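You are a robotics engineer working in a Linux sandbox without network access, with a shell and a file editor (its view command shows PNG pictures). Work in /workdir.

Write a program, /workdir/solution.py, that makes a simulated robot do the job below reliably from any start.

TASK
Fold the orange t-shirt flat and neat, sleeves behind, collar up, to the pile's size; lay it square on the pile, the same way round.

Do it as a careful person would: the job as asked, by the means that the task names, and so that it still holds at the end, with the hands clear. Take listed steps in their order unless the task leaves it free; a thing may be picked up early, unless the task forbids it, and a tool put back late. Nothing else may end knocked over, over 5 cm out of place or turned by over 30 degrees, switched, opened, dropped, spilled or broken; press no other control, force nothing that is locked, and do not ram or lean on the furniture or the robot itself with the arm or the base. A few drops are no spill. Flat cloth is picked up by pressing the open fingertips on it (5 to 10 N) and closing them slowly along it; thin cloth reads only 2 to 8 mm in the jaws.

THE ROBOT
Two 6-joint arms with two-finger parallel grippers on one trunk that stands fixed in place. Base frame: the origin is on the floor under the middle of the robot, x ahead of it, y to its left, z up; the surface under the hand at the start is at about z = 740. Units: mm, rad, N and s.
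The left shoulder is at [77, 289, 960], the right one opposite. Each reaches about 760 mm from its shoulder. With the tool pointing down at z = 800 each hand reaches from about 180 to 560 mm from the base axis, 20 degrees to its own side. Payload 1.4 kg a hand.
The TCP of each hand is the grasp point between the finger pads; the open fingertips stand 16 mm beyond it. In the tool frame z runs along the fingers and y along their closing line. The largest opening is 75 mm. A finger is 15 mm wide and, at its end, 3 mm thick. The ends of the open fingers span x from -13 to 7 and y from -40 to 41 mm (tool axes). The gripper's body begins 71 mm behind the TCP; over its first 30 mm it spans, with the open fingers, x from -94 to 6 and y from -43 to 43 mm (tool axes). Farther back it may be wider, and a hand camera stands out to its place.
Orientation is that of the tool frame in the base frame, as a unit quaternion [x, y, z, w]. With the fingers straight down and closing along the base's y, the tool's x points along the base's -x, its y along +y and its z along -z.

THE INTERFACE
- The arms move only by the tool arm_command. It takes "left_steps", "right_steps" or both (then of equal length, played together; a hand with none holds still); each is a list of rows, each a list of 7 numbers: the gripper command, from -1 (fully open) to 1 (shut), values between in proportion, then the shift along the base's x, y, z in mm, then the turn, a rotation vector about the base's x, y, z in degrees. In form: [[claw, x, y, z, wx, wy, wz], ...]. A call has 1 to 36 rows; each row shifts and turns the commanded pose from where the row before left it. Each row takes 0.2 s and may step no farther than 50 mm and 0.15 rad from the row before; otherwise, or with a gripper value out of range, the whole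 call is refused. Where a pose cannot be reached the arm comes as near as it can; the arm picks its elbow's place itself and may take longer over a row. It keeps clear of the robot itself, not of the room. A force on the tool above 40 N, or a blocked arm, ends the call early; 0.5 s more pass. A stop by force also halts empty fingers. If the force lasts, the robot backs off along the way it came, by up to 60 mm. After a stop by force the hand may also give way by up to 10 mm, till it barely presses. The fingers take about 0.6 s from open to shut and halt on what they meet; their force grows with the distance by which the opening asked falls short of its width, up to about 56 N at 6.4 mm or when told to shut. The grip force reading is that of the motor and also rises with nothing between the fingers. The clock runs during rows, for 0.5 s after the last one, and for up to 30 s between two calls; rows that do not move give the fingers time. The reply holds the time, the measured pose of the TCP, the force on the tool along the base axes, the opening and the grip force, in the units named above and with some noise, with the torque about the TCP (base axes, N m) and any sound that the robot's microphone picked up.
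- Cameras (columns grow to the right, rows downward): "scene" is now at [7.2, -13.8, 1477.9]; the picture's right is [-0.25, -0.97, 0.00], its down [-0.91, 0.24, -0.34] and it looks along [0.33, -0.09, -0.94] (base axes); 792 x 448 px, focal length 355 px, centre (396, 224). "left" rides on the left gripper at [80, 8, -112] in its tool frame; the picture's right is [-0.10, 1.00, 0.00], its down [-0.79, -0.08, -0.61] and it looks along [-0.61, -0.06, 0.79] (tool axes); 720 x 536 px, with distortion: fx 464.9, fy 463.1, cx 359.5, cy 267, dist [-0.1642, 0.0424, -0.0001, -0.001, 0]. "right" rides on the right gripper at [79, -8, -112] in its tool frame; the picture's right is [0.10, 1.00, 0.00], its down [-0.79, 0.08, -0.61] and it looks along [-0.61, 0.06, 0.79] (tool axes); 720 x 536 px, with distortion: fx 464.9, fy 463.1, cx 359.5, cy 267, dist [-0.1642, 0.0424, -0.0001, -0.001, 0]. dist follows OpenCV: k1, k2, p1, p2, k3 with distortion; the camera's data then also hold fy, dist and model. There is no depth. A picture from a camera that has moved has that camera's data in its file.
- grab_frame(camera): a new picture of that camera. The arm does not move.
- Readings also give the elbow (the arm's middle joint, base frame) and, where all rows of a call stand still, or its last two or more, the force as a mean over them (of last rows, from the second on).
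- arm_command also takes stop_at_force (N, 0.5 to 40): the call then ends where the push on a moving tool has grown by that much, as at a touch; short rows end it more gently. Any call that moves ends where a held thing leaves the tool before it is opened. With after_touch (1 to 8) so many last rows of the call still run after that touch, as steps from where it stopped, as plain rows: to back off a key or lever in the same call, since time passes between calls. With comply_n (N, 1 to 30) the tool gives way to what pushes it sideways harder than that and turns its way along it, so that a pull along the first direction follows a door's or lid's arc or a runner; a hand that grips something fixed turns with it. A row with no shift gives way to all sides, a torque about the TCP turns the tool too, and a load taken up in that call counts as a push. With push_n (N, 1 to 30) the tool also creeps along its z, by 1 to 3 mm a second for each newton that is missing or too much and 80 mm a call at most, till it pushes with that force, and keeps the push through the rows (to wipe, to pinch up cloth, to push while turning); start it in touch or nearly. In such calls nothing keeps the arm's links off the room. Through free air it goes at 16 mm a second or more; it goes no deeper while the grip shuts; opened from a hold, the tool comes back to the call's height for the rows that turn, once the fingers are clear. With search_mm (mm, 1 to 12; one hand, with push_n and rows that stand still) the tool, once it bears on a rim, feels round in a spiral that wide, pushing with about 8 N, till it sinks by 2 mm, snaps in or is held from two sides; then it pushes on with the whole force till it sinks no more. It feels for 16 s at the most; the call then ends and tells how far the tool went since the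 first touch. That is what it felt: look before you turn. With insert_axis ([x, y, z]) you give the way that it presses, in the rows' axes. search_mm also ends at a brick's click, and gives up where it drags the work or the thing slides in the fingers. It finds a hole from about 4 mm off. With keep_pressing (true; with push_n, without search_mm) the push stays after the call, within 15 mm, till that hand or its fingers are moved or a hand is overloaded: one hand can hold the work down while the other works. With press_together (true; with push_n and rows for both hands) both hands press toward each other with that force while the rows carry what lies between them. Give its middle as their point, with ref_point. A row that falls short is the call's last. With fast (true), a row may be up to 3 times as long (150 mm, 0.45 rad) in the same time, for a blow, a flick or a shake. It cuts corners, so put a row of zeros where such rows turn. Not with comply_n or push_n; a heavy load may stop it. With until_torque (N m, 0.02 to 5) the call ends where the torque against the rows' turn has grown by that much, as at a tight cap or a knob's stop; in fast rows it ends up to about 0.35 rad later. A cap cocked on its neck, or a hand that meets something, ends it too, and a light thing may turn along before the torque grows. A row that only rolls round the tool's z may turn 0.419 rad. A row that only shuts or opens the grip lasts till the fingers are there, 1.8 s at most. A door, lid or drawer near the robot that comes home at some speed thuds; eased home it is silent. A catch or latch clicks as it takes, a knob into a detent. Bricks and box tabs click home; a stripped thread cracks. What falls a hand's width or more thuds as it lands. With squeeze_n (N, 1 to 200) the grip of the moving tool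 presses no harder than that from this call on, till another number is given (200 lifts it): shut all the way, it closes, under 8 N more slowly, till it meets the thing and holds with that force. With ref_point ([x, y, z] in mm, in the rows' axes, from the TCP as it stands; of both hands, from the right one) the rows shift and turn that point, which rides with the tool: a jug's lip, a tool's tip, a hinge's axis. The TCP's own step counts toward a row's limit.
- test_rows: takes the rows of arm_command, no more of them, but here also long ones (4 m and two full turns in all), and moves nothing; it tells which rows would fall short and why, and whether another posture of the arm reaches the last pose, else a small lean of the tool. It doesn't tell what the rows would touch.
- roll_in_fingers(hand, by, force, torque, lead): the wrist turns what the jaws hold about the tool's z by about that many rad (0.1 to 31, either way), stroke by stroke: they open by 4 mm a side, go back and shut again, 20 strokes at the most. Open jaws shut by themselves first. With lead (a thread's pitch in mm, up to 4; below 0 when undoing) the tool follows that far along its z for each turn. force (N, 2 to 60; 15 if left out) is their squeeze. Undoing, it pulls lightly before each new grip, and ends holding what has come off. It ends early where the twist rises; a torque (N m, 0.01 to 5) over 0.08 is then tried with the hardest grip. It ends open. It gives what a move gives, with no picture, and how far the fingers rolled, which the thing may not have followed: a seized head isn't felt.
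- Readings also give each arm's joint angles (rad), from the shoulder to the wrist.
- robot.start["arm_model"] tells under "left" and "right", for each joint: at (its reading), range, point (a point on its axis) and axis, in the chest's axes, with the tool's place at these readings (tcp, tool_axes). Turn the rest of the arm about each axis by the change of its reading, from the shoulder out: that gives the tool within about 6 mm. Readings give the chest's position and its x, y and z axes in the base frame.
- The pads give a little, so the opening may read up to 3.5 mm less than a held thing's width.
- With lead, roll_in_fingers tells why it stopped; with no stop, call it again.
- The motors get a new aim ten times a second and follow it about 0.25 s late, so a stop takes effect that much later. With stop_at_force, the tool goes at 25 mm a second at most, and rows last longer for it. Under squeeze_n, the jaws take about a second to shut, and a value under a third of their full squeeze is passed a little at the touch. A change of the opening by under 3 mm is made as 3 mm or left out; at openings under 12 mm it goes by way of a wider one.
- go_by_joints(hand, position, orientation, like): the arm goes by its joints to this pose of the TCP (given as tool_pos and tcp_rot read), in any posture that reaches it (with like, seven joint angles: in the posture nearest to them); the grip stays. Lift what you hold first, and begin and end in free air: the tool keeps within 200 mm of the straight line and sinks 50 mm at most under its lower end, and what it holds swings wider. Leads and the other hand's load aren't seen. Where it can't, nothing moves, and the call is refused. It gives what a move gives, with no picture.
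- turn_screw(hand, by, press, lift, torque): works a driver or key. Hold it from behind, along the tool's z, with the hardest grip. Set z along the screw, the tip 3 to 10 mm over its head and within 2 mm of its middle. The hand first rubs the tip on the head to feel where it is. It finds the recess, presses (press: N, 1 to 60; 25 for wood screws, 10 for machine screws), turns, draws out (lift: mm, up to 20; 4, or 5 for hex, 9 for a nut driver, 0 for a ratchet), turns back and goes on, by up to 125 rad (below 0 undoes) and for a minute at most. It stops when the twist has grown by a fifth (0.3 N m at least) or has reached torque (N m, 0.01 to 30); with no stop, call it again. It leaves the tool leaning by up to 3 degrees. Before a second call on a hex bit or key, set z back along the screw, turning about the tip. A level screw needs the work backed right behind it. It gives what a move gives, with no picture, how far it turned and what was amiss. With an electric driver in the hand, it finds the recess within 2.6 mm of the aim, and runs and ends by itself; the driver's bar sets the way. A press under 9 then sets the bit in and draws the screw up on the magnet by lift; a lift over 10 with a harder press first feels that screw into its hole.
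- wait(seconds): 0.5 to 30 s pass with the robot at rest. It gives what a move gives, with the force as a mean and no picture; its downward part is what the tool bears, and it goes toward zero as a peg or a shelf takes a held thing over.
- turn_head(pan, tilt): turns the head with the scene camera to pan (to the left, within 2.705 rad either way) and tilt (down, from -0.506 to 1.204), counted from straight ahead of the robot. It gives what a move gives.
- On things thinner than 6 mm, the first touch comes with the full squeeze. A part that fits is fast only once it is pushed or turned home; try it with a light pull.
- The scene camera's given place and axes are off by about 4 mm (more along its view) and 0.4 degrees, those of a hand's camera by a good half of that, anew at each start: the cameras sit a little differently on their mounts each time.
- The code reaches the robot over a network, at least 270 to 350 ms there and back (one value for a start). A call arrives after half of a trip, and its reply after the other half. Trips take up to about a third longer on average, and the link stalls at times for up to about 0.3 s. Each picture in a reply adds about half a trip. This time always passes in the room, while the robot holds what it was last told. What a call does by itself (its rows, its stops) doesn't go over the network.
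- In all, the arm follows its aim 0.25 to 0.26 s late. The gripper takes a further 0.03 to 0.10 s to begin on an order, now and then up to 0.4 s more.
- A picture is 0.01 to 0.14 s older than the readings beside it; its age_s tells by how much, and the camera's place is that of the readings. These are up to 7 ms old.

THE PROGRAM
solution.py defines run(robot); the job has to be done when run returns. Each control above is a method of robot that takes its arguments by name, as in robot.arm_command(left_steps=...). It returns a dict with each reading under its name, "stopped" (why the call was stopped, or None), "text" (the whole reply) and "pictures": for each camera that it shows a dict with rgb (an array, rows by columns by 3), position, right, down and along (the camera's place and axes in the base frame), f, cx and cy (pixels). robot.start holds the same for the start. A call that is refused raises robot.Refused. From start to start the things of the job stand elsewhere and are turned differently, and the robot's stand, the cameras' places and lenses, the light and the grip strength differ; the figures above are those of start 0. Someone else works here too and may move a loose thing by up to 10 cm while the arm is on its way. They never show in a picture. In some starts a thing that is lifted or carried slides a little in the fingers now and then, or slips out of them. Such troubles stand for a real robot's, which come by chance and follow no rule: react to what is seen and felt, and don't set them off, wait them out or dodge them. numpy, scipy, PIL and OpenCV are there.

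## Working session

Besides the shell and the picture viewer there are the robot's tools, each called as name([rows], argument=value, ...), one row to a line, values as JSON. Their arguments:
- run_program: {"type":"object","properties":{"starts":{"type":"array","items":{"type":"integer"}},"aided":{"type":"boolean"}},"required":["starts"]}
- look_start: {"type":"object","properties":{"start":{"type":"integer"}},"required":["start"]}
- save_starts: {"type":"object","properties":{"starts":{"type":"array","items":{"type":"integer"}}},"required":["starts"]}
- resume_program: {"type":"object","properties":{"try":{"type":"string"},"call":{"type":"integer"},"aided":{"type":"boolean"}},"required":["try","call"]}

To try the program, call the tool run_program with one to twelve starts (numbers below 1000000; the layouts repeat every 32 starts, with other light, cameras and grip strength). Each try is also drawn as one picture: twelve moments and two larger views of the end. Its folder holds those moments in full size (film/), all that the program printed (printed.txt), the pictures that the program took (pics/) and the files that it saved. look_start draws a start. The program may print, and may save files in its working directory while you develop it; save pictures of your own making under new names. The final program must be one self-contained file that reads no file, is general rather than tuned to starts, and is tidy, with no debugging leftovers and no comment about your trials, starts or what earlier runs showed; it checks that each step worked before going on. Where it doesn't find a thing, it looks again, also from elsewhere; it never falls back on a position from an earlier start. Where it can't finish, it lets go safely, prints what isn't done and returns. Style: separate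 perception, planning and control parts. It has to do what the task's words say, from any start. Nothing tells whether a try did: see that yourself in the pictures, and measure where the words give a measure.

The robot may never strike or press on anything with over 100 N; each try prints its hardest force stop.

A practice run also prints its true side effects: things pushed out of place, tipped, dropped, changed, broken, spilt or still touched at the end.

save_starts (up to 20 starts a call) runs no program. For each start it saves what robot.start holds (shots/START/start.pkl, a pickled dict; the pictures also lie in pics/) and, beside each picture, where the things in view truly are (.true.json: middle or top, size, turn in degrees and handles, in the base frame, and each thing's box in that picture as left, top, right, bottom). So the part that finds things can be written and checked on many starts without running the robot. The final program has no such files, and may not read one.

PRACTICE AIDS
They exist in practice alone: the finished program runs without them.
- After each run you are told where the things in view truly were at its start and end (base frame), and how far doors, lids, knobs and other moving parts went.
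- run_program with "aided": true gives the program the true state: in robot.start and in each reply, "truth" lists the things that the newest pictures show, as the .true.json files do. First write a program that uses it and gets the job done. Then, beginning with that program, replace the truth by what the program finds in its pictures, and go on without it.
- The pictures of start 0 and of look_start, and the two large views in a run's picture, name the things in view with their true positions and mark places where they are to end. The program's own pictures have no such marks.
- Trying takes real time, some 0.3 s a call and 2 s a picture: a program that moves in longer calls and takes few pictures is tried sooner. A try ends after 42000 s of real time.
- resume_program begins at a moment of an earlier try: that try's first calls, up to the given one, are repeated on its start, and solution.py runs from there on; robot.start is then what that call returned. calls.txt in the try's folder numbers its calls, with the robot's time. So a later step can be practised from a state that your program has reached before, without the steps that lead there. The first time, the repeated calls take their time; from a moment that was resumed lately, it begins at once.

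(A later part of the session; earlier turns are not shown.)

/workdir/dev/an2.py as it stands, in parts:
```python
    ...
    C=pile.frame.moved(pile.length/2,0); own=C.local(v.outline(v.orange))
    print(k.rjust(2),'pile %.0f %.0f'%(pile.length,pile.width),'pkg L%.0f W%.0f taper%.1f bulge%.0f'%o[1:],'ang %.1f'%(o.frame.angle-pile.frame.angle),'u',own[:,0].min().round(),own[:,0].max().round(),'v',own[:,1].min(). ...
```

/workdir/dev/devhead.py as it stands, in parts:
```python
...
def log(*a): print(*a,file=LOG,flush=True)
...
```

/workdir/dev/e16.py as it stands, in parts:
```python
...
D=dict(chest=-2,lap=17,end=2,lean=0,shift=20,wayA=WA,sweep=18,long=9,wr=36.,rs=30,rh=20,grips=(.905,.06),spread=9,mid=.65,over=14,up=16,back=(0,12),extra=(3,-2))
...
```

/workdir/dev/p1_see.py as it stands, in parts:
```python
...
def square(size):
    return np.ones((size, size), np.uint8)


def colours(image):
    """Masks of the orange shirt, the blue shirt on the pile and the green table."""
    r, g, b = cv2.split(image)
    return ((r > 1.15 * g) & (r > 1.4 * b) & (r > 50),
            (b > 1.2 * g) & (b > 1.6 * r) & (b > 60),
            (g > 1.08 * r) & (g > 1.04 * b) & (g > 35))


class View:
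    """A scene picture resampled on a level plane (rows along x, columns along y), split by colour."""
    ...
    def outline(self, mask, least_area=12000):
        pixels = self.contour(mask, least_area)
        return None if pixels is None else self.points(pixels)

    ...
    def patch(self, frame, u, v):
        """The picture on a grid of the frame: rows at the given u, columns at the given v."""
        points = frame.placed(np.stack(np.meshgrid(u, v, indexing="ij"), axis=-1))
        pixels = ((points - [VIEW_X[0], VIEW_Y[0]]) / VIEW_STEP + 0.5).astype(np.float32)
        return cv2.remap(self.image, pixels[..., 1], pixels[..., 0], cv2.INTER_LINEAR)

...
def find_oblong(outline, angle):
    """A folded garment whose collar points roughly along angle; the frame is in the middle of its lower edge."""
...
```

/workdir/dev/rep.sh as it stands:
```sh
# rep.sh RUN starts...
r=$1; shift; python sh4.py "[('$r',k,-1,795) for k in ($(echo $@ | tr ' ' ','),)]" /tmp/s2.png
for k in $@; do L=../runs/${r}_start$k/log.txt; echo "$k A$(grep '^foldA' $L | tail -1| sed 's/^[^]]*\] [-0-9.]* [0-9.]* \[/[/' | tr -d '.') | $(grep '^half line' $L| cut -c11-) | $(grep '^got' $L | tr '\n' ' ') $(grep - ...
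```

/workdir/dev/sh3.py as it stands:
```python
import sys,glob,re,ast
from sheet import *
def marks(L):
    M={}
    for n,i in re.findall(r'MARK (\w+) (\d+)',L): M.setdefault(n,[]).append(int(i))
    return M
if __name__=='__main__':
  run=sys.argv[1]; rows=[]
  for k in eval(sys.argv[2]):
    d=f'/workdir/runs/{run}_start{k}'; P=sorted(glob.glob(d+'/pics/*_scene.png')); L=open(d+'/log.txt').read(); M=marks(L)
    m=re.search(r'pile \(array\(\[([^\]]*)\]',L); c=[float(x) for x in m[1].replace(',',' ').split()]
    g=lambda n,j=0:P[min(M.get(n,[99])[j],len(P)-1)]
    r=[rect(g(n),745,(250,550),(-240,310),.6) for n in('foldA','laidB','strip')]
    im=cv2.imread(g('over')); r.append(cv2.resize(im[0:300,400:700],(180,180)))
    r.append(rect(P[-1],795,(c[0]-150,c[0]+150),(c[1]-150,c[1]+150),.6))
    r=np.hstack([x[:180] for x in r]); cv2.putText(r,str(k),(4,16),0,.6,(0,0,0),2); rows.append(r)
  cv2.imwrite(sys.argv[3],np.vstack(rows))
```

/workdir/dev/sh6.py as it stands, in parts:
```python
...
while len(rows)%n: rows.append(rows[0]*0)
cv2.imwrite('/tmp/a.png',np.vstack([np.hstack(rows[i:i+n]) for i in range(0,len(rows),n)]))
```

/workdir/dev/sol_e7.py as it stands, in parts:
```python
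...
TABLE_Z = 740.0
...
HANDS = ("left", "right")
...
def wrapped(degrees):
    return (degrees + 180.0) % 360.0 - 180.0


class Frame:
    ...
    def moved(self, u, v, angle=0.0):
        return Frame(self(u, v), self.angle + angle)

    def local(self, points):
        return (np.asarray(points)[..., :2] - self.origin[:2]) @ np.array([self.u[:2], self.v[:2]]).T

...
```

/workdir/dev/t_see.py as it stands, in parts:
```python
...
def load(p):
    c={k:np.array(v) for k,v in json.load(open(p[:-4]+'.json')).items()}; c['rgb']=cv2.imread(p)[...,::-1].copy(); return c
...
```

run_program(starts=[32,23,31,41,18,46,30,37,28,27,48,21], aided=true)

```text
start 32: the program ran to its end; ended at 149 s after 91 calls; force stops 0; side effects: none; picture: runs/021_start32/film.png
truly, at the start (base frame, mm): orange t-shirt middle [464.0, -24.0, 742.0], its own corners (two of the hem, then the upper outer ends) [[212.0, 110.0, 742.0], [257.0, -220.0, 742.0], [612.0, -259.0, 743.0], [544.0, 241.0, 743.0]], the middle of its top edge [665.0, 3.0, 742.0], 100% lying open; folded blue t-shirt middle [303.0, -463.0, 771.0], turned -90.0 degrees; folded white t-shirt middle [302.0, -461.0, 750.0], turned -92.0 degrees
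truly, at the end (base frame, mm): orange t-shirt middle [308.0, -461.0, 795.0], its own corners (two of the hem, then the upper outer ends) [[391.0, -465.0, 789.0], [377.0, -457.0, 789.0], [375.0, -444.0, 801.0], [366.0, -444.0, 801.0]], the middle of its top edge [421.0, -463.0, 777.0], 26% lying open; folded blue t-shirt middle [303.0, -463.0, 771.0], turned -90.0 degrees; folded white t-shirt middle [302.0, -461.0, 750.0], turned -92.0 degrees

start 23: the program ran to its end; ended at 122 s after 69 calls; force stops 0; side effects: none; picture: runs/021_start23/film.png
truly, at the start (base frame, mm): orange t-shirt middle [565.0, 100.0, 742.0], its own corners (two of the hem, then the upper outer ends) [[336.0, 270.0, 742.0], [331.0, -63.0, 742.0], [676.0, -154.0, 743.0], [683.0, 351.0, 743.0]], the middle of its top edge [768.0, 97.0, 742.0], 100% lying open; folded blue t-shirt middle [519.0, -370.0, 771.0], turned -103.0 degrees; folded white t-shirt middle [517.0, -369.0, 750.0], turned -105.0 degrees
truly, at the end (base frame, mm): orange t-shirt middle [514.0, -369.0, 797.0], its own corners (two of the hem, then the upper outer ends) [[576.0, -448.0, 791.0], [604.0, -387.0, 793.0], [584.0, -312.0, 790.0], [577.0, -429.0, 803.0]], the middle of its top edge [614.0, -407.0, 794.0], 23% lying open; folded blue t-shirt middle [519.0, -370.0, 771.0], turned -103.0 degrees; folded white t-shirt middle [517.0, -369.0, 750.0], turned -105.0 degrees

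start 31: the program ran to its end; ended at 111 s after 66 calls; force stops 0; side effects: none; picture: runs/021_start31/film.png
truly, at the start (base frame, mm): orange t-shirt middle [480.0, 5.0, 742.0], its own corners (two of the hem, then the upper outer ends) [[262.0, 189.0, 742.0], [236.0, -143.0, 742.0], [575.0, -255.0, 743.0], [614.0, 248.0, 743.0]], the middle of its top edge [682.0, -10.0, 742.0], 100% lying open; folded blue t-shirt middle [403.0, -401.0, 771.0], turned -75.0 degrees; folded white t-shirt middle [401.0, -392.0, 750.0], turned -78.0 degrees
truly, at the end (base frame, mm): orange t-shirt middle [398.0, -407.0, 797.0], its own corners (two of the hem, then the upper outer ends) [[490.0, -387.0, 792.0], [470.0, -370.0, 791.0], [450.0, -399.0, 807.0], [460.0, -392.0, 803.0]], the middle of its top edge [501.0, -385.0, 788.0], 26% lying open; folded blue t-shirt middle [403.0, -401.0, 771.0], turned -75.0 degrees; folded white t-shirt middle [401.0, -392.0, 750.0], turned -78.0 degrees

start 41: the program ran to its end; ended at 147 s after 84 calls; force stops 0; side effects: none; picture: runs/021_start41/film.png
truly, at the start (base frame, mm): orange t-shirt middle [452.0, 33.0, 742.0], its own corners (two of the hem, then the upper outer ends) [[216.0, 192.0, 742.0], [226.0, -141.0, 742.0], [575.0, -216.0, 743.0], [559.0, 289.0, 743.0]], the middle of its top edge [655.0, 39.0, 742.0], 100% lying open; folded blue t-shirt middle [343.0, -400.0, 771.0], turned -120.0 degrees; folded white t-shirt middle [342.0, -392.0, 750.0], turned -122.0 degrees
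truly, at the end (base frame, mm): orange t-shirt middle [336.0, -391.0, 797.0], its own corners (two of the hem, then the upper outer ends) [[390.0, -425.0, 794.0], [388.0, -440.0, 788.0], [430.0, -395.0, 790.0], [373.0, -468.0, 792.0]], the middle of its top edge [442.0, -450.0, 783.0], 28% lying open; folded blue t-shirt middle [343.0, -400.0, 771.0], turned -120.0 degrees; folded white t-shirt middle [342.0, -392.0, 750.0], turned -122.0 degrees
truly, parts that move: washing machine start button slides from 0 (shut) to 2 (open) mm: -0 at the start, -0 to -0 on the way, -0 at the end

start 18: the program ran to its end; ended at 158 s after 91 calls; force stops 0; side effects: none; picture: runs/021_start18/film.png
truly, at the start (base frame, mm): orange t-shirt middle [434.0, -56.0, 742.0], its own corners (two of the hem, then the upper outer ends) [[206.0, 114.0, 742.0], [200.0, -219.0, 742.0], [544.0, -311.0, 743.0], [553.0, 194.0, 743.0]], the middle of its top edge [637.0, -60.0, 742.0], 100% lying open; folded blue t-shirt middle [405.0, -476.0, 771.0], turned -113.0 degrees; folded white t-shirt middle [403.0, -467.0, 750.0], turned -115.0 degrees
truly, at the end (base frame, mm): orange t-shirt middle [393.0, -468.0, 796.0], its own corners (two of the hem, then the upper outer ends) [[481.0, -481.0, 791.0], [469.0, -504.0, 792.0], [470.0, -441.0, 807.0], [472.0, -489.0, 790.0]], the middle of its top edge [488.0, -529.0, 784.0], 27% lying open; folded blue t-shirt middle [405.0, -476.0, 771.0], turned -113.0 degrees; folded white t-shirt middle [403.0, -467.0, 750.0], turned -115.0 degrees

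start 46: the program ran to its end; ended at 109 s after 66 calls; force stops 0; side effects: none; picture: runs/021_start46/film.png
truly, at the start (base frame, mm): orange t-shirt middle [473.0, 27.0, 742.0], its own corners (two of the hem, then the upper outer ends) [[267.0, 225.0, 742.0], [220.0, -105.0, 742.0], [551.0, -239.0, 743.0], [622.0, 261.0, 743.0]], the middle of its top edge [674.0, -2.0, 742.0], 100% lying open; folded blue t-shirt middle [390.0, -400.0, 771.0], turned -115.0 degrees; folded white t-shirt middle [389.0, -391.0, 750.0], turned -118.0 degrees
truly, at the end (base frame, mm): orange t-shirt middle [383.0, -398.0, 798.0], its own corners (two of the hem, then the upper outer ends) [[455.0, -455.0, 789.0], [440.0, -477.0, 796.0], [453.0, -376.0, 799.0], [424.0, -444.0, 788.0]], the middle of its top edge [481.0, -449.0, 787.0], 26% lying open; folded blue t-shirt middle [390.0, -400.0, 771.0], turned -115.0 degrees; folded white t-shirt middle [389.0, -391.0, 750.0], turned -118.0 degrees

start 30: the program ran to its end; ended at 133 s after 77 calls; force stops 0; side effects: none; picture: runs/021_start30/film.png
truly, at the start (base frame, mm): orange t-shirt middle [493.0, 33.0, 742.0], its own corners (two of the hem, then the upper outer ends) [[273.0, 214.0, 742.0], [252.0, -118.0, 742.0], [592.0, -226.0, 743.0], [624.0, 278.0, 743.0]], the middle of its top edge [696.0, 21.0, 742.0], 100% lying open; folded blue t-shirt middle [341.0, -361.0, 771.0], turned -94.0 degrees; folded white t-shirt middle [339.0, -362.0, 750.0], turned -97.0 degrees
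truly, at the end (base frame, mm): orange t-shirt middle [333.0, -359.0, 797.0], its own corners (two of the hem, then the upper outer ends) [[435.0, -362.0, 795.0], [422.0, -361.0, 792.0], [385.0, -300.0, 798.0], [400.0, -390.0, 794.0]], the middle of its top edge [440.0, -371.0, 797.0], 23% lying open; folded blue t-shirt middle [341.0, -361.0, 771.0], turned -94.0 degrees; folded white t-shirt middle [339.0, -362.0, 750.0], turned -97.0 degrees

start 37: the program ran to its end; ended at 123 s after 70 calls; force stops 0; side effects: none; picture: runs/021_start37/film.png
truly, at the start (base frame, mm): orange t-shirt middle [489.0, 18.0, 742.0], its own corners (two of the hem, then the upper outer ends) [[230.0, 138.0, 742.0], [293.0, -189.0, 742.0], [649.0, -208.0, 743.0], [554.0, 287.0, 743.0]], the middle of its top edge [688.0, 56.0, 742.0], 100% lying open; folded blue t-shirt middle [482.0, -393.0, 771.0], turned -107.0 degrees; folded white t-shirt middle [480.0, -389.0, 750.0], turned -110.0 degrees
truly, at the end (base frame, mm): orange t-shirt middle [472.0, -386.0, 797.0], its own corners (two of the hem, then the upper outer ends) [[561.0, -413.0, 798.0], [565.0, -398.0, 791.0], [531.0, -333.0, 802.0], [533.0, -410.0, 794.0]], the middle of its top edge [567.0, -443.0, 789.0], 25% lying open; folded blue t-shirt middle [482.0, -393.0, 771.0], turned -107.0 degrees; folded white t-shirt middle [480.0, -389.0, 750.0], turned -110.0 degrees

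start 28: the program ran to its end; ended at 107 s after 65 calls; force stops 0; side effects: none; picture: runs/021_start28/film.png
truly, at the start (base frame, mm): orange t-shirt middle [495.0, 124.0, 742.0], its own corners (two of the hem, then the upper outer ends) [[254.0, 277.0, 742.0], [274.0, -56.0, 742.0], [625.0, -121.0, 743.0], [595.0, 383.0, 743.0]], the middle of its top edge [698.0, 136.0, 742.0], 100% lying open; folded blue t-shirt middle [447.0, -328.0, 771.0], turned -81.0 degrees; folded white t-shirt middle [447.0, -319.0, 750.0], turned -84.0 degrees
truly, at the end (base frame, mm): orange t-shirt middle [434.0, -333.0, 799.0], its own corners (two of the hem, then the upper outer ends) [[533.0, -302.0, 788.0], [525.0, -323.0, 793.0], [475.0, -281.0, 802.0], [493.0, -369.0, 802.0]], the middle of its top edge [544.0, -327.0, 803.0], 23% lying open; folded blue t-shirt middle [447.0, -328.0, 771.0], turned -81.0 degrees; folded white t-shirt middle [447.0, -319.0, 750.0], turned -84.0 degrees

start 27: the program ran to its end; ended at 109 s after 66 calls; force stops 0; side effects: none; picture: runs/021_start27/film.png
truly, at the start (base frame, mm): orange t-shirt middle [513.0, 77.0, 742.0], its own corners (two of the hem, then the upper outer ends) [[252.0, 191.0, 742.0], [321.0, -134.0, 742.0], [678.0, -146.0, 743.0], [572.0, 348.0, 743.0]], the middle of its top edge [711.0, 120.0, 742.0], 100% lying open; folded blue t-shirt middle [394.0, -336.0, 771.0], turned -94.0 degrees; folded white t-shirt middle [392.0, -336.0, 750.0], turned -96.0 degrees
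truly, at the end (base frame, mm): orange t-shirt middle [381.0, -332.0, 795.0], its own corners (two of the hem, then the upper outer ends) [[479.0, -342.0, 790.0], [466.0, -334.0, 789.0], [440.0, -264.0, 798.0], [423.0, -388.0, 799.0]], the middle of its top edge [492.0, -337.0, 786.0], 25% lying open; folded blue t-shirt middle [394.0, -336.0, 771.0], turned -94.0 degrees; folded white t-shirt middle [392.0, -336.0, 750.0], turned -96.0 degrees

start 48: the program ran to its end; ended at 120 s after 73 calls; force stops 0; side effects: none; picture: runs/021_start48/film.png
truly, at the start (base frame, mm): orange t-shirt middle [462.0, 126.0, 742.0], its own corners (two of the hem, then the upper outer ends) [[201.0, 240.0, 742.0], [271.0, -85.0, 742.0], [627.0, -96.0, 743.0], [521.0, 397.0, 743.0]], the middle of its top edge [660.0, 169.0, 742.0], 100% lying open; folded blue t-shirt middle [321.0, -301.0, 771.0], turned -78.0 degrees; folded white t-shirt middle [320.0, -292.0, 750.0], turned -80.0 degrees
truly, at the end (base frame, mm): orange t-shirt middle [315.0, -306.0, 798.0], its own corners (two of the hem, then the upper outer ends) [[413.0, -292.0, 794.0], [406.0, -311.0, 796.0], [350.0, -245.0, 802.0], [382.0, -353.0, 796.0]], the middle of its top edge [427.0, -290.0, 787.0], 24% lying open; folded blue t-shirt middle [321.0, -302.0, 771.0], turned -78.0 degrees; folded white t-shirt middle [320.0, -292.0, 750.0], turned -80.0 degrees
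truly, parts that move: washing machine start button slides from 0 (shut) to 2 (open) mm: -0 at the start, -0 to -0 on the way, -0 at the end

start 21: the program ran to its end; ended at 130 s after 73 calls; force stops 0; side effects: none; picture: runs/021_start21/film.png
truly, at the start (base frame, mm): orange t-shirt middle [463.0, 86.0, 742.0], its own corners (two of the hem, then the upper outer ends) [[307.0, 324.0, 742.0], [187.0, 14.0, 742.0], [479.0, -191.0, 743.0], [661.0, 280.0, 743.0]], the middle of its top edge [652.0, 12.0, 742.0], 100% lying open; folded blue t-shirt middle [414.0, -378.0, 771.0], turned -103.0 degrees; folded white t-shirt middle [412.0, -376.0, 750.0], turned -106.0 degrees
truly, at the end (base frame, mm): orange t-shirt middle [409.0, -371.0, 796.0], its own corners (two of the hem, then the upper outer ends) [[511.0, -409.0, 793.0], [495.0, -400.0, 791.0], [484.0, -321.0, 792.0], [443.0, -434.0, 794.0]], the middle of its top edge [514.0, -385.0, 800.0], 24% lying open; folded blue t-shirt middle [414.0, -378.0, 771.0], turned -103.0 degrees; folded white t-shirt middle [412.0, -376.0, 750.0], turned -106.0 degrees
truly, parts that move: washing machine start button slides from 0 (shut) to 2 (open) mm: -0 at the start, -0 to -0 on the way, -0 at the end
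```

```bash
cd /workdir/dev; S="32 23 31 41 18 46 30 37 28 27 48 21"; bash rep.sh 021 $S | sed 's/half//; s/held//g'; python an8.py 021 "[$(echo $S | tr ' ' ',')]"; for k in $S; do echo "$k: $(grep '^PINCH' ../runs/021_start$k/log.txt | cut -c7- | tr -d "'{}" | sed 's/left:/L/; s/right:/R/' | tr '\n' '|')"; done
```

```text
32 A[80 66] vB [90 59] aim [170 125] | W 157 chest 176 mid 0 print -2 | got [ 7. -4.] 8.2   818 | [126.  30.  20.]; [124.   2.  -3.];
23 A[87 57] vB [88 74] aim [175 131] | W 146 chest 172 mid 1 print -2 | got [ 3. -3.] 8.7   825 | [120.  -6. -25.]; [118.   8. -10.];
31 A[76 66] vB [94 62] aim [171 128] | W 154 chest 184 mid -0 print -1 | got [ 1. -1.] 7.9   820 | [116.  -2.  -1.];
41 A[82 61] vB [88 60] aim [171 122] | W 152 chest 179 mid 0 print 2 | got [ 3. -2.] 7.1   822 | [122.  17.  -4.]; [128.   7.   2.];
18 A[86 55] vB [89 71] aim [174 127] | W 156 chest 176 mid 0 print -8 | got [ 3. -2.] 7.9   818 | [114.  20.  26.]; [116.  -2.   4.];
46 A[83 56] vB [92 71] aim [175 127] | W 159 chest 179 mid 0 print 2 | got [ 7. -3.] 7.4   820 | [124.  -2.   6.];
30 A[87 68] vB [81 60] aim [168 128] | W 150 chest 172 mid 1 print -5 | got [13. -6.] 8.4   824 | [126.  13.   3.]; [120.  -0.  -1.];
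37 A[93 60] vB [79 71] aim [172 131] | W 160 chest 175 mid 1 print -4 | got [10. -5.] 8.0   818 | [118. -12.  -6.]; [116.  -4.   0.];
28 A[86 78] vB [84 56] aim [170 127] | W 152 chest 170 mid 0 print -10 | got [ 7. -0.] 7.8   824 | [121.   0. -14.];
27 A[83 73] vB [90 57] aim [173 131] | W 157 chest 177 mid 1 print -9 | got [ 9. -4.] 7.4   815 | [114.   7. -11.];
48 A[85 58] vB [84 70] aim [168 128] | W 142 chest 165 mid 1 print -4 | got [17. -8.] 8.2   820 | [116.  -5.  -7.];
21 A[83 60] vB [91 63] aim [173 123] | W 150 chest 174 mid 0 print -6 | got [ 3. -0.] 7.3   818 | [130.   4. -15.]; [132.  12.  -2.]; [134.   6.  -5.];
32 | A[68 73 81] hem[  -7 -168] slv[ -73 -251] n-0 | A[60 58 57] B[ 87 100 120] hem[-18   1] slv[-10 -22] n-31
23 | A[59 74 85] hem[ -12 -145] slv[ -34 -231] n21 | A[48 54 57] B[ 83  94 111] hem[-39  27] slv[-69  39] n-8
31 | A[66 72 80] hem[ -15 -168] slv[ -77 -254] n-1 | A[57 57 65] B[ 82  98 118] hem[-26   5] slv[-32 -41] n-24
41 | A[65 72 83] hem[ -21 -167] slv[ -70 -253] n-1 | A[59 64 71] B[ 84  88 107] hem[-24 -21] slv[-82  17] n-13
18 | A[59 72 86] hem[  -5 -155] slv[ -56 -244] n9 | A[58 56 64] B[102 101 113] hem[ -8 -12] slv[-40  47] n-21
46 | A[58 71 83] hem[ -31 -166] slv[ -74 -255] n-2 | A[53 55 55] B[ 90 105 124] hem[-36 -16] slv[-105   15] n-35
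30 | A[70 78 91] hem[ -18 -165] slv[ -64 -252] n-2 | A[59 62 65] B[ 79  88 107] hem[-30   8] slv[-85  -0] n-33
37 | A[61 81 88] hem[ -15 -161] slv[ -52 -248] n3 | A[58 63 63] B[ 91  97 111] hem[-28  -8] slv[-79  20] n-28
28 | A[80 83 86] hem[  11 -169] slv[ -55 -254] n-1 | A[65 58 55] B[ 76  94 113] hem[-2 18] slv[-94 -11] n-37
27 | A[73 80 83] hem[  16 -157] slv[ -58 -242] n12 | A[64 62 58] B[ 79  96 117] hem[ 6 31] slv[-81  36] n-19
48 | A[60 72 84] hem[ -25 -167] slv[ -68 -250] n1 | A[46 50 49] B[ 87  93 115] hem[-45  -8] slv[-103   16] n-35
21 | A[62 72 83] hem[ -10 -168] slv[ -71 -254] n-0 | A[55 56 53] B[ 75  96 121] hem[-15  14] slv[-101   12] n-30
32: 0.0 L 3.6, R 2.4|4.0 R 3.0|0.0 L 3.6, R 2.0|4.0 R 3.2|0.0 R 7.0|4.0 R 8.2|
23: 0.0 L 3.7, R 3.1|0.0 L 3.4, R 2.8|0.0 R 8.7|
31: 0.0 L 5.2, R 3.1|0.0 L 3.0, R 3.9|0.0 R 7.9|
41: 0.0 L 3.4, R 4.0|0.0 L 2.5, R 3.1|0.0 R 6.2|4.0 R 6.8|-4.0 R 7.1|
18: 0.0 L 3.3, R 3.3|0.0 L 3.0, R 1.7|4.0 R 3.0|0.0 R 6.9|4.0 R 5.9|-4.0 R 7.9|
46: 0.0 L 4.0, R 3.2|0.0 L 3.6, R 3.0|0.0 R 7.4|
30: 0.0 L 3.1, R 3.3|0.0 L 3.3, R 2.4|4.0 R 3.3|0.0 R 8.4|
37: 0.0 L 3.0, R 3.2|0.0 L 3.2, R 3.0|0.0 R 8.0|
28: 0.0 L 3.5, R 3.2|0.0 L 3.2, R 3.2|0.0 R 7.8|
27: 0.0 L 3.3, R 3.5|0.0 L 2.9, R 3.3|0.0 R 7.4|
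48: 0.0 L 3.4, R 3.0|0.0 L 3.4, R 2.3|4.0 R 3.8|0.0 R 8.2|
21: 0.0 L 3.8, R 3.8|0.0 L 2.8, R 3.5|0.0 R 7.3|
```

View /tmp/s2.png

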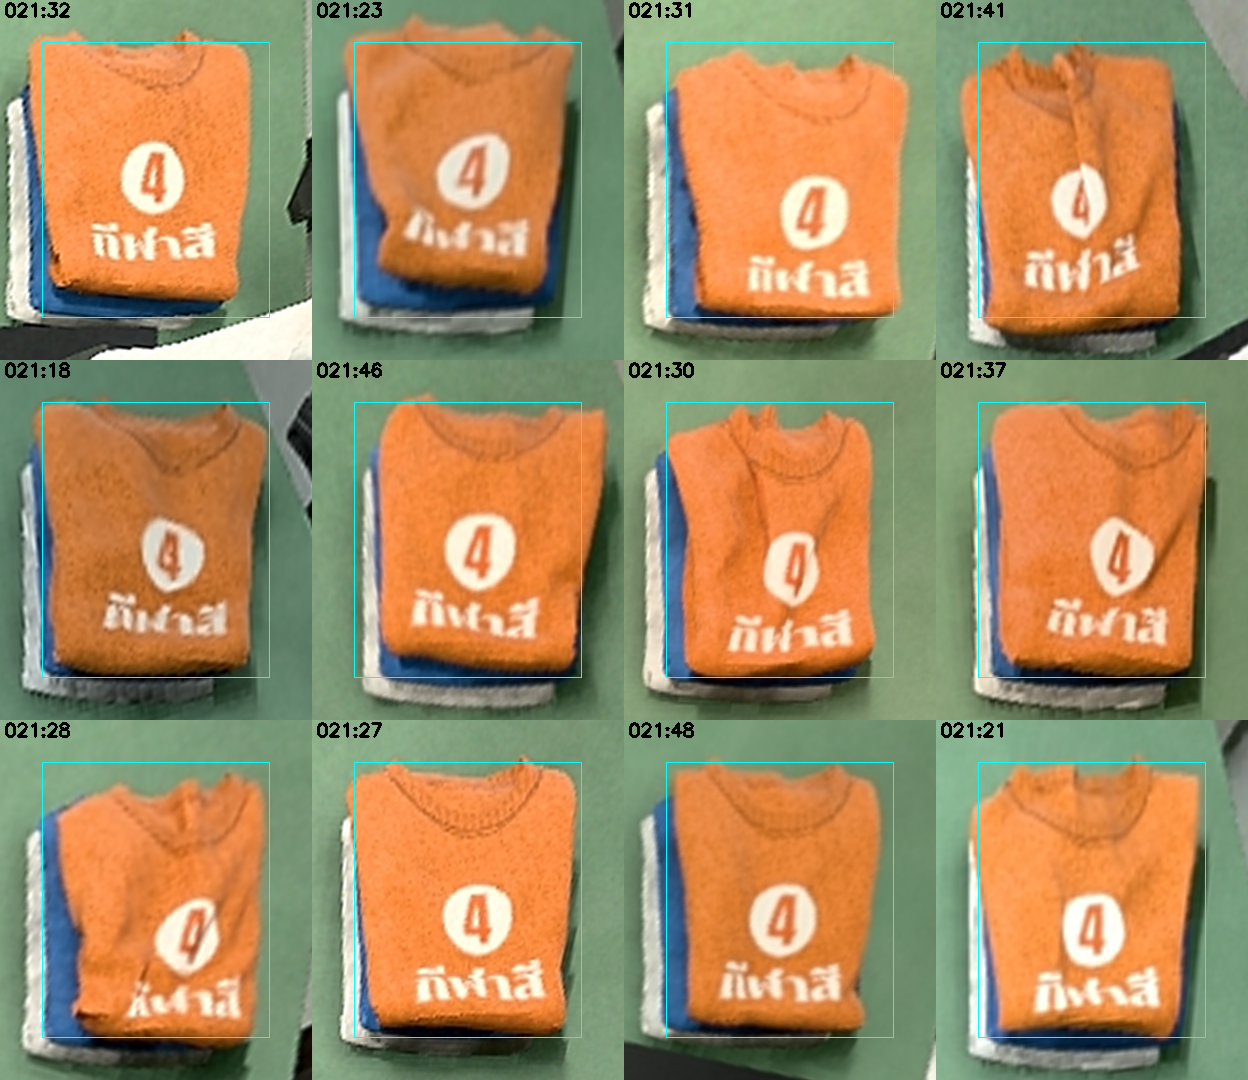

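```bash
cd /workdir/dev; sed -n 1,30p t_see.py | head -14; cat > tilt.py <<'E'
import sys,glob,re,time
exec(open('t_see.py').read().split("if __name__")[0])
from scipy.optimize import least_squares
def lens(p): return np.array([[p['f'],0,p['cx']],[0,p.get('fy',p['f']),p['cy']],[0,0,1]]),np.asarray(p.get('dist',np.zeros(5)),float)
def axes(p): return np.array([p['right'],p['down'],p['along']],float)
def ground(p,centre,z,half=150,step=.6):
    g=np.arange(-half,half,step); X,Y=np.meshgrid(centre[0]+g,centre[1]+g,indexing='ij')
    d=(np.stack([X,Y,np.full_like(X,z)],-1)-p['position'])@axes(p).T
    x,y=d[...,0]/d[...,2],d[...,1]/d[...,2]; K,D=lens(p); r=x*x+y*y; k=1+D[0]*r+D[1]*r*r
    u=K[0,0]*(x*k+2*D[2]*x*y+D[3]*(r+2*x*x))+K[0,2]; v=K[1,1]*(y*k+D[2]*(r+2*y*y)+2*D[3]*x*y)+K[1,2]
    im=cv2.remap(np.ascontiguousarray(p['rgb']),u.astype('f4'),v.astype('f4'),cv2.INTER_LINEAR).astype('f4')
    im[r>1.2]=0
    return im
def texture(im):
    o,b,t=colours(cv2.blur(im,(3,3))); g=np.log(im.sum(-1)+20)
    return cv2.GaussianBlur(g,(0,0),1.)-cv2.GaussianBlur(g,(0,0),6),o,t
def matches(p,q,z,centre):
    (a,oa,ta),(b,ob,tb)=texture(ground(p,centre,z)),texture(ground(q,centre,z)); R,S=18,22; out=[]
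    ker=square(2*R+9); ok=[cv2.erode(m.astype('u1'),ker)>0 for m in (oa&ob,ta&tb)]
    for i in range(R+S,len(a)-R-S,20):
        for j in range(R+S,len(a)-R-S,20):
            kind=0 if ok[0][i,j] else 1 if ok[1][i,j] else None
            if kind is None: continue
            c=cv2.matchTemplate(b[i-R-S:i+R+S+1,j-R-S:j+R+S+1],a[i-R:i+R+1,j-R:j+R+1],cv2.TM_CCOEFF_NORMED)
            _,m,_,(x,y)=cv2.minMaxLoc(c)
            if m<.45 or min(x,y)==0 or max(x,y)==2*S: continue
            dx=(c[y,x-1]-c[y,x+1])/2/(c[y,x-1]+c[y,x+1]-2*m); dy=(c[y-1,x]-c[y+1,x])/2/(c[y-1,x]+c[y+1,x]-2*m)
            P=centre[:2]-150+.6*np.array([i,j]); out.append([*P,*(P+.6*np.array([y+dy-S,x+dx-S])),kind,m])
    return np.array(out).reshape(-1,6)
def shots(run,k):
    d=f'/workdir/runs/{run}_start{k}'; F={h:sorted(glob.glob(f'{d}/pics/*_{h}.png')) for h in HANDS}; out=[]
    for l in open(d+'/log.txt'):
        if l.startswith('SHOT'):
            w=l.split(); v=np.array(w[4:],float)
            out.append(dict(name=w[1],hand=w[2],png=F[w[2]][int(w[3])],tip=v[:3],R=Rotation.from_rotvec(v[3:6]).as_matrix(),aim=Rotation.from_rotvec(v[6:9]).as_matrix(),F=v[9:12],M=v[12:15],w=v[15]))
    return out
def solve(p,q,M,z,step=None):
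    e1,e2=np.array(p['position']),np.array(q['position']); A=np.c_[M[:,:2],np.full(len(M),z)]-e1; B=np.c_[M[:,2:4],np.full(len(M),z)]-e2
    def res(x):
        R1=Rotation.from_rotvec([x[0],x[1],0]); R2=R1*Rotation.from_rotvec(x[2:5]); a,b=R1.apply(A),R2.apply(B); zz=z-x[8]*M[:,4:5]; f=e2+x[5:8]
        return np.r_[((e1+a*(zz-e1[2])/a[:,2:])-(f+b*(zz-f[2])/b[:,2:]))[:,:2].ravel(),x[2:5]*10,x[8]*.05,x[:2]*1.]
    r=least_squares(res,np.zeros(9),loss='cauchy',f_scale=.3); return r.x,np.mean(np.abs(r.fun[:-6])<.4)
if __name__=='__main__':
    for k in eval(sys.argv[1]):
        S=shots('021',k); o=f'{k}:'
        for h in HANDS:
            s=[x for x in S if x['hand']==h]
            for i,x in enumerate(s):
                if x['name']!='h1': continue
                p,q=load(x['png']),load(s[i+1]['png']); z=TABLE_Z+(10 if x['w']>60 else 3); t=time.time()
                M=matches(p,q,z,(x['tip']+s[i+1]['tip'])/2)
                if len(M)<10: o+=f' {h[0]} none'; continue
                r,g=solve(p,q,M,z); Rt=Rotation.from_rotvec([r[0],r[1],0]).as_matrix()@s[i+1]['R']
                o+=f" {h[0]} n{(M[:,4]==0).sum()}/{(M[:,4]==1).sum()} g{g:.2f} err{np.degrees(r[:2]).round(1).tolist()} y{np.degrees(Rt[2,1]):.1f} w{s[i+3]['w']}|"
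        print(o)
E
time python tilt.py "[32,23,31,41,18,46,30,37,28,27,48,21]"
```

```text
import glob,json,re,sys,time
exec(open('/workdir/dev/p0_head.py').read()); exec(open('/workdir/dev/p1_see.py').read())
np.set_printoptions(precision=0,suppress=True,linewidth=200)
def load(p):
    c={k:np.array(v) for k,v in json.load(open(p[:-4]+'.json')).items()}; c['rgb']=cv2.imread(p)[...,::-1].copy(); return c
def pics(run,k): return sorted(glob.glob(f'/workdir/runs/{run}_start{k}/pics/*_scene.png'))
if __name__=='__main__':
  for k in [13,6,29,24,26,8,3,11,20,22]:
    P=pics('008',k); L=open(f'/workdir/runs/008_start{k}/log.txt').read()
    fr=re.findall(r'frame \[([^\]]*)\] (\S+)',L)
    t=time.time(); v=View(load(P[1]),2); s=find_shirt(v); t=time.time()-t
    print(k,'%.2fs'%t,'edge',v.near_edge(),s and (s.frame.origin[:2],round(s.frame.angle,1),round(s.length),round(s.width)),fr[1],end=' ')
    if s:
        o=View(load(P[3]),3).free_outline(); F,share=follow(s.outline[s.outline[:,1]<50],s.frame,o); print('A',F.origin[:2],round(F.angle,1),round(share,2),fr[2],end=' ')
32: l n13/7 g0.72 err[3.9, 0.0] y-0.0 w3.6| l n10/11 g0.52 err[7.7, -9.3] y9.0 w3.6| r n12/4 g0.84 err[-2.9, 4.5] y3.4 w2.4| r n16/2 g0.78 err[3.8, -0.7] y-0.9 w2.0| r none
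23: l n15/2 g0.76 err[4.3, -5.6] y6.5 w3.7| l n24/7 g0.74 err[-0.6, -8.3] y9.4 w3.4| r n11/1 g0.83 err[0.4, -2.3] y-1.9 w3.1| r n14/7 g0.79 err[1.7, -4.4] y-4.8 w2.8| r n13/7 g0.57 err[2.1, -3.3] y3.0 w8.7|
31: l n11/4 g0.83 err[4.7, -1.6] y1.3 w5.2| l n15/3 g0.67 err[5.3, -19.9] y19.4 w3.0| r n18/3 g0.74 err[-0.6, 0.1] y0.3 w3.1| r n17/2 g0.82 err[2.4, -2.5] y-2.5 w3.9| r n19/0 g0.61 err[-2.6, 6.2] y-3.0 w7.9|
41: l n10/6 g0.75 err[4.1, -0.8] y1.6 w3.4| l n11/12 g0.61 err[6.5, -1.6] y2.3 w2.5| r none r n16/1 g0.74 err[-4.5, 1.9] y1.3 w3.1| r none
18: l n12/10 g0.68 err[5.6, 7.0] y-7.3 w3.3| l n14/9 g0.59 err[3.9, -5.2] y5.6 w3.0| r n23/0 g0.85 err[-2.4, 3.0] y2.2 w3.3| r n27/7 g0.82 err[2.4, 0.1] y-0.3 w1.7| r n18/0 g0.61 err[-0.0, 12.0] y-2.0 w6.9|
46: l n12/9 g0.67 err[1.9, -2.4] y3.4 w4.0| l n14/8 g0.43 err[-3.1, -1.2] y2.5 w3.6| r n15/2 g0.76 err[-1.8, 1.9] y1.7 w3.2| r n26/3 g0.67 err[7.2, -9.6] y-8.9 w3.0| r none
30: l n13/9 g0.55 err[9.3, -1.9] y1.6 w3.1| l n19/11 g0.60 err[8.4, -4.3] y4.4 w3.3| r n13/1 g0.82 err[-7.3, -1.0] y-2.0 w3.3| r n16/3 g0.82 err[-5.2, -1.9] y-3.1 w2.4| r n18/0 g0.64 err[-7.4, 9.3] y-8.9 w8.4|
37: l n15/3 g0.86 err[0.2, -0.3] y1.0 w3.0| l n21/5 g0.71 err[5.9, -9.4] y9.6 w3.2| r n13/2 g0.83 err[-2.4, 1.0] y0.5 w3.2| r n23/8 g0.74 err[0.3, -0.9] y-1.7 w3.0| r n17/0 g0.65 err[-3.5, 17.7] y-6.6 w8.0|
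28: l n14/3 g0.79 err[7.9, 0.6] y-0.0 w3.5| l n13/6 g0.61 err[0.9, -3.5] y4.4 w3.2| r none r n16/1 g0.74 err[-13.7, -1.6] y-2.2 w3.2| r n17/0 g0.91 err[1.6, 10.3] y1.0 w7.8|
27: l n16/12 g0.59 err[14.3, -7.4] y6.9 w3.3| l n13/17 g0.62 err[6.9, -5.6] y5.9 w2.9| r n16/0 g0.94 err[-1.2, -0.2] y-0.3 w3.5| r n25/1 g0.94 err[0.5, -0.1] y-0.1 w3.3| r n13/0 g0.73 err[6.2, 7.2] y5.8 w7.4|
48: l n11/12 g0.59 err[7.1, -5.1] y5.2 w3.4| l n19/13 g0.62 err[13.3, 0.1] y-0.2 w3.4| r n10/2 g1.00 err[-1.4, 1.4] y0.8 w3.0| r n9/4 g0.81 err[-0.9, -1.4] y-1.9 w2.3| r none
21: l n14/17 g0.65 err[2.5, 0.2] y0.1 w3.8| l n13/18 g0.66 err[1.7, -2.9] y3.6 w2.8| r n10/2 g0.92 err[1.2, 5.2] y5.3 w3.8| r n22/7 g0.67 err[-0.9, -7.5] y-7.9 w3.5| r n15/1 g0.47 err[-1.4, -3.7] y-0.9 w7.3|
real	0m8.835s
user	0m7.556s
sys	0m0.870s
```

```bash
cd /workdir/dev; cat > t_wr.py <<'E'
import sys,re,glob
exec(open('t_see.py').read().split("if __name__")[0])
from sh3 import marks
log=lambda *a:None
def wrinkles(view,package):
    u=np.arange(16.0,package.length-58,2.0); v=np.arange(-62.0,63.0,2.0)
    image=view.patch(package.frame,u,v); r,g,b=cv2.split(image)
    plain=colours(image)[0]&(b/r<np.median(b/r)+0.1)
    plain=cv2.erode(cv2.morphologyEx(plain.astype(np.uint8),cv2.MORPH_OPEN,square(7)),square(3))
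    shade=np.log(r+g+1); slope=cv2.Sobel(cv2.GaussianBlur(shade,(0,0),1.0),cv2.CV_32F,1,0)/8*plain
    score=cv2.GaussianBlur(np.abs(cv2.blur(slope,(1,7))),(0,0),3)*100
    i,j=np.unravel_index(score.argmax(),score.shape)
    return score,u[i],v[j]
ims=[]
for run,k in eval(sys.argv[1]):
    d=f'/workdir/runs/{run}_start{k}'; M=marks(open(d+'/log.txt').read()); P=sorted(glob.glob(d+'/pics/*_scene.png'))
    v=View(load(P[M['strip'][-1]]),34); pile=find_oblong(v.outline(v.blue),0)
    v=View(load(P[-1]),62); pk=find_oblong(v.outline(v.orange),pile.frame.angle); s,u0,v0=wrinkles(v,pk)
    im=v.patch(pk.frame,np.arange(240,-10,-1.25),np.arange(105,-105,-1.25)).astype('u1')[...,::-1].copy()
    cv2.circle(im,(int((105-v0)/1.25),int((240-u0)/1.25)),6,(255,0,0),1); cv2.putText(im,f'{k} {s.max():.2f}',(2,12),0,.45,(0,0,0),2); ims.append(im)
    c=pile.frame.moved(pile.length/2,0)
    print(run,k,'L%.0f W%.0f tap%.0f bul%.0f'%pk[1:],'c',c.local(pk.frame(pk.length/2,0)),'a%.0f'%wrapped(pk.frame.angle-c.angle),'pile %.0f %.0f'%pile[1:3])
while len(ims)%8: ims.append(ims[0]*0)
cv2.imwrite('/tmp/a.png',np.vstack([np.hstack(ims[i:i+8]) for i in range(0,len(ims),8)]))
E
python t_wr.py "[('021',k) for k in (32,23,31,41,18,46,30,37,28,27,48,21)]+[('020',k) for k in (41,18,28,37,31,48,26,21,13,32)]+[('019',k) for k in (15,20,21,23,26,27,28,30,31,46)]"
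```

```text
021 32 L220 W170 tap13 bul7 c [11.  6.] a1 pile 214 169
021 23 L223 W161 tap21 bul15 c [1. 6.] a2 pile 222 174
021 31 L225 W174 tap11 bul11 c [3. 1.] a3 pile 213 170
021 41 L239 W165 tap8 bul6 c [-1.  9.] a6 pile 213 169
021 18 L224 W169 tap8 bul14 c [-9.  1.] a-2 pile 221 173
021 46 L220 W175 tap10 bul7 c [-0.  3.] a-6 pile 219 174
021 30 L223 W153 tap1 bul15 c [3. 0.] a-1 pile 212 168
021 37 L226 W166 tap5 bul10 c [-3.  2.] a-3 pile 218 172
021 28 L220 W157 tap11 bul9 c [-2. -1.] a3 pile 214 169
021 27 L222 W173 tap11 bul9 c [-4.  8.] a1 pile 220 172
021 48 L219 W154 tap14 bul12 c [ 2. -1.] a-3 pile 214 168
021 21 L221 W173 tap17 bul11 c [ 4. 12.] a1 pile 217 172
020 41 L214 W169 tap8 bul14 c [-2. 10.] a3 pile 212 169
020 18 L225 W166 tap17 bul12 c [-5.  4.] a1 pile 220 173
020 28 L223 W166 tap11 bul9 c [-0.  2.] a4 pile 214 169
020 37 L251 W153 tap-0 bul14 c [-9.  3.] a3 pile 218 172
020 31 L219 W177 tap12 bul8 c [5. 1.] a-1 pile 214 170
020 48 L222 W173 tap10 bul13 c [ 2. 13.] a1 pile 214 168
020 26 L220 W158 tap3 bul3 c [-1. -0.] a3 pile 214 170
020 21 L220 W172 tap11 bul9 c [11.  9.] a1 pile 216 172
020 13 L228 W170 tap18 bul11 c [6. 6.] a3 pile 214 169
020 32 L231 W153 tap5 bul4 c [-4. 10.] a3 pile 214 169
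019 15 L221 W165 tap6 bul7 c [2. 7.] a2 pile 219 172
019 20 L220 W169 tap1 bul7 c [-8.  2.] a4 pile 214 169
019 21 L228 W169 tap16 bul9 c [ 6. -2.] a-2 pile 217 172
019 23 L233 W174 tap7 bul5 c [-8. -4.] a2 pile 222 174
019 26 L224 W159 tap11 bul9 c [5. 2.] a4 pile 214 170
019 27 L238 W180 tap12 bul12 c [-0.  3.] a1 pile 220 172
019 28 L220 W180 tap5 bul7 c [5. 1.] a-2 pile 214 169
019 30 L229 W164 tap1 bul3 c [-1. -1.] a2 pile 212 167
019 31 L241 W185 tap16 bul10 c [5. 8.] a4 pile 214 170
019 46 L222 W180 tap12 bul9 c [ 3. -1.] a-6 pile 219 174
```

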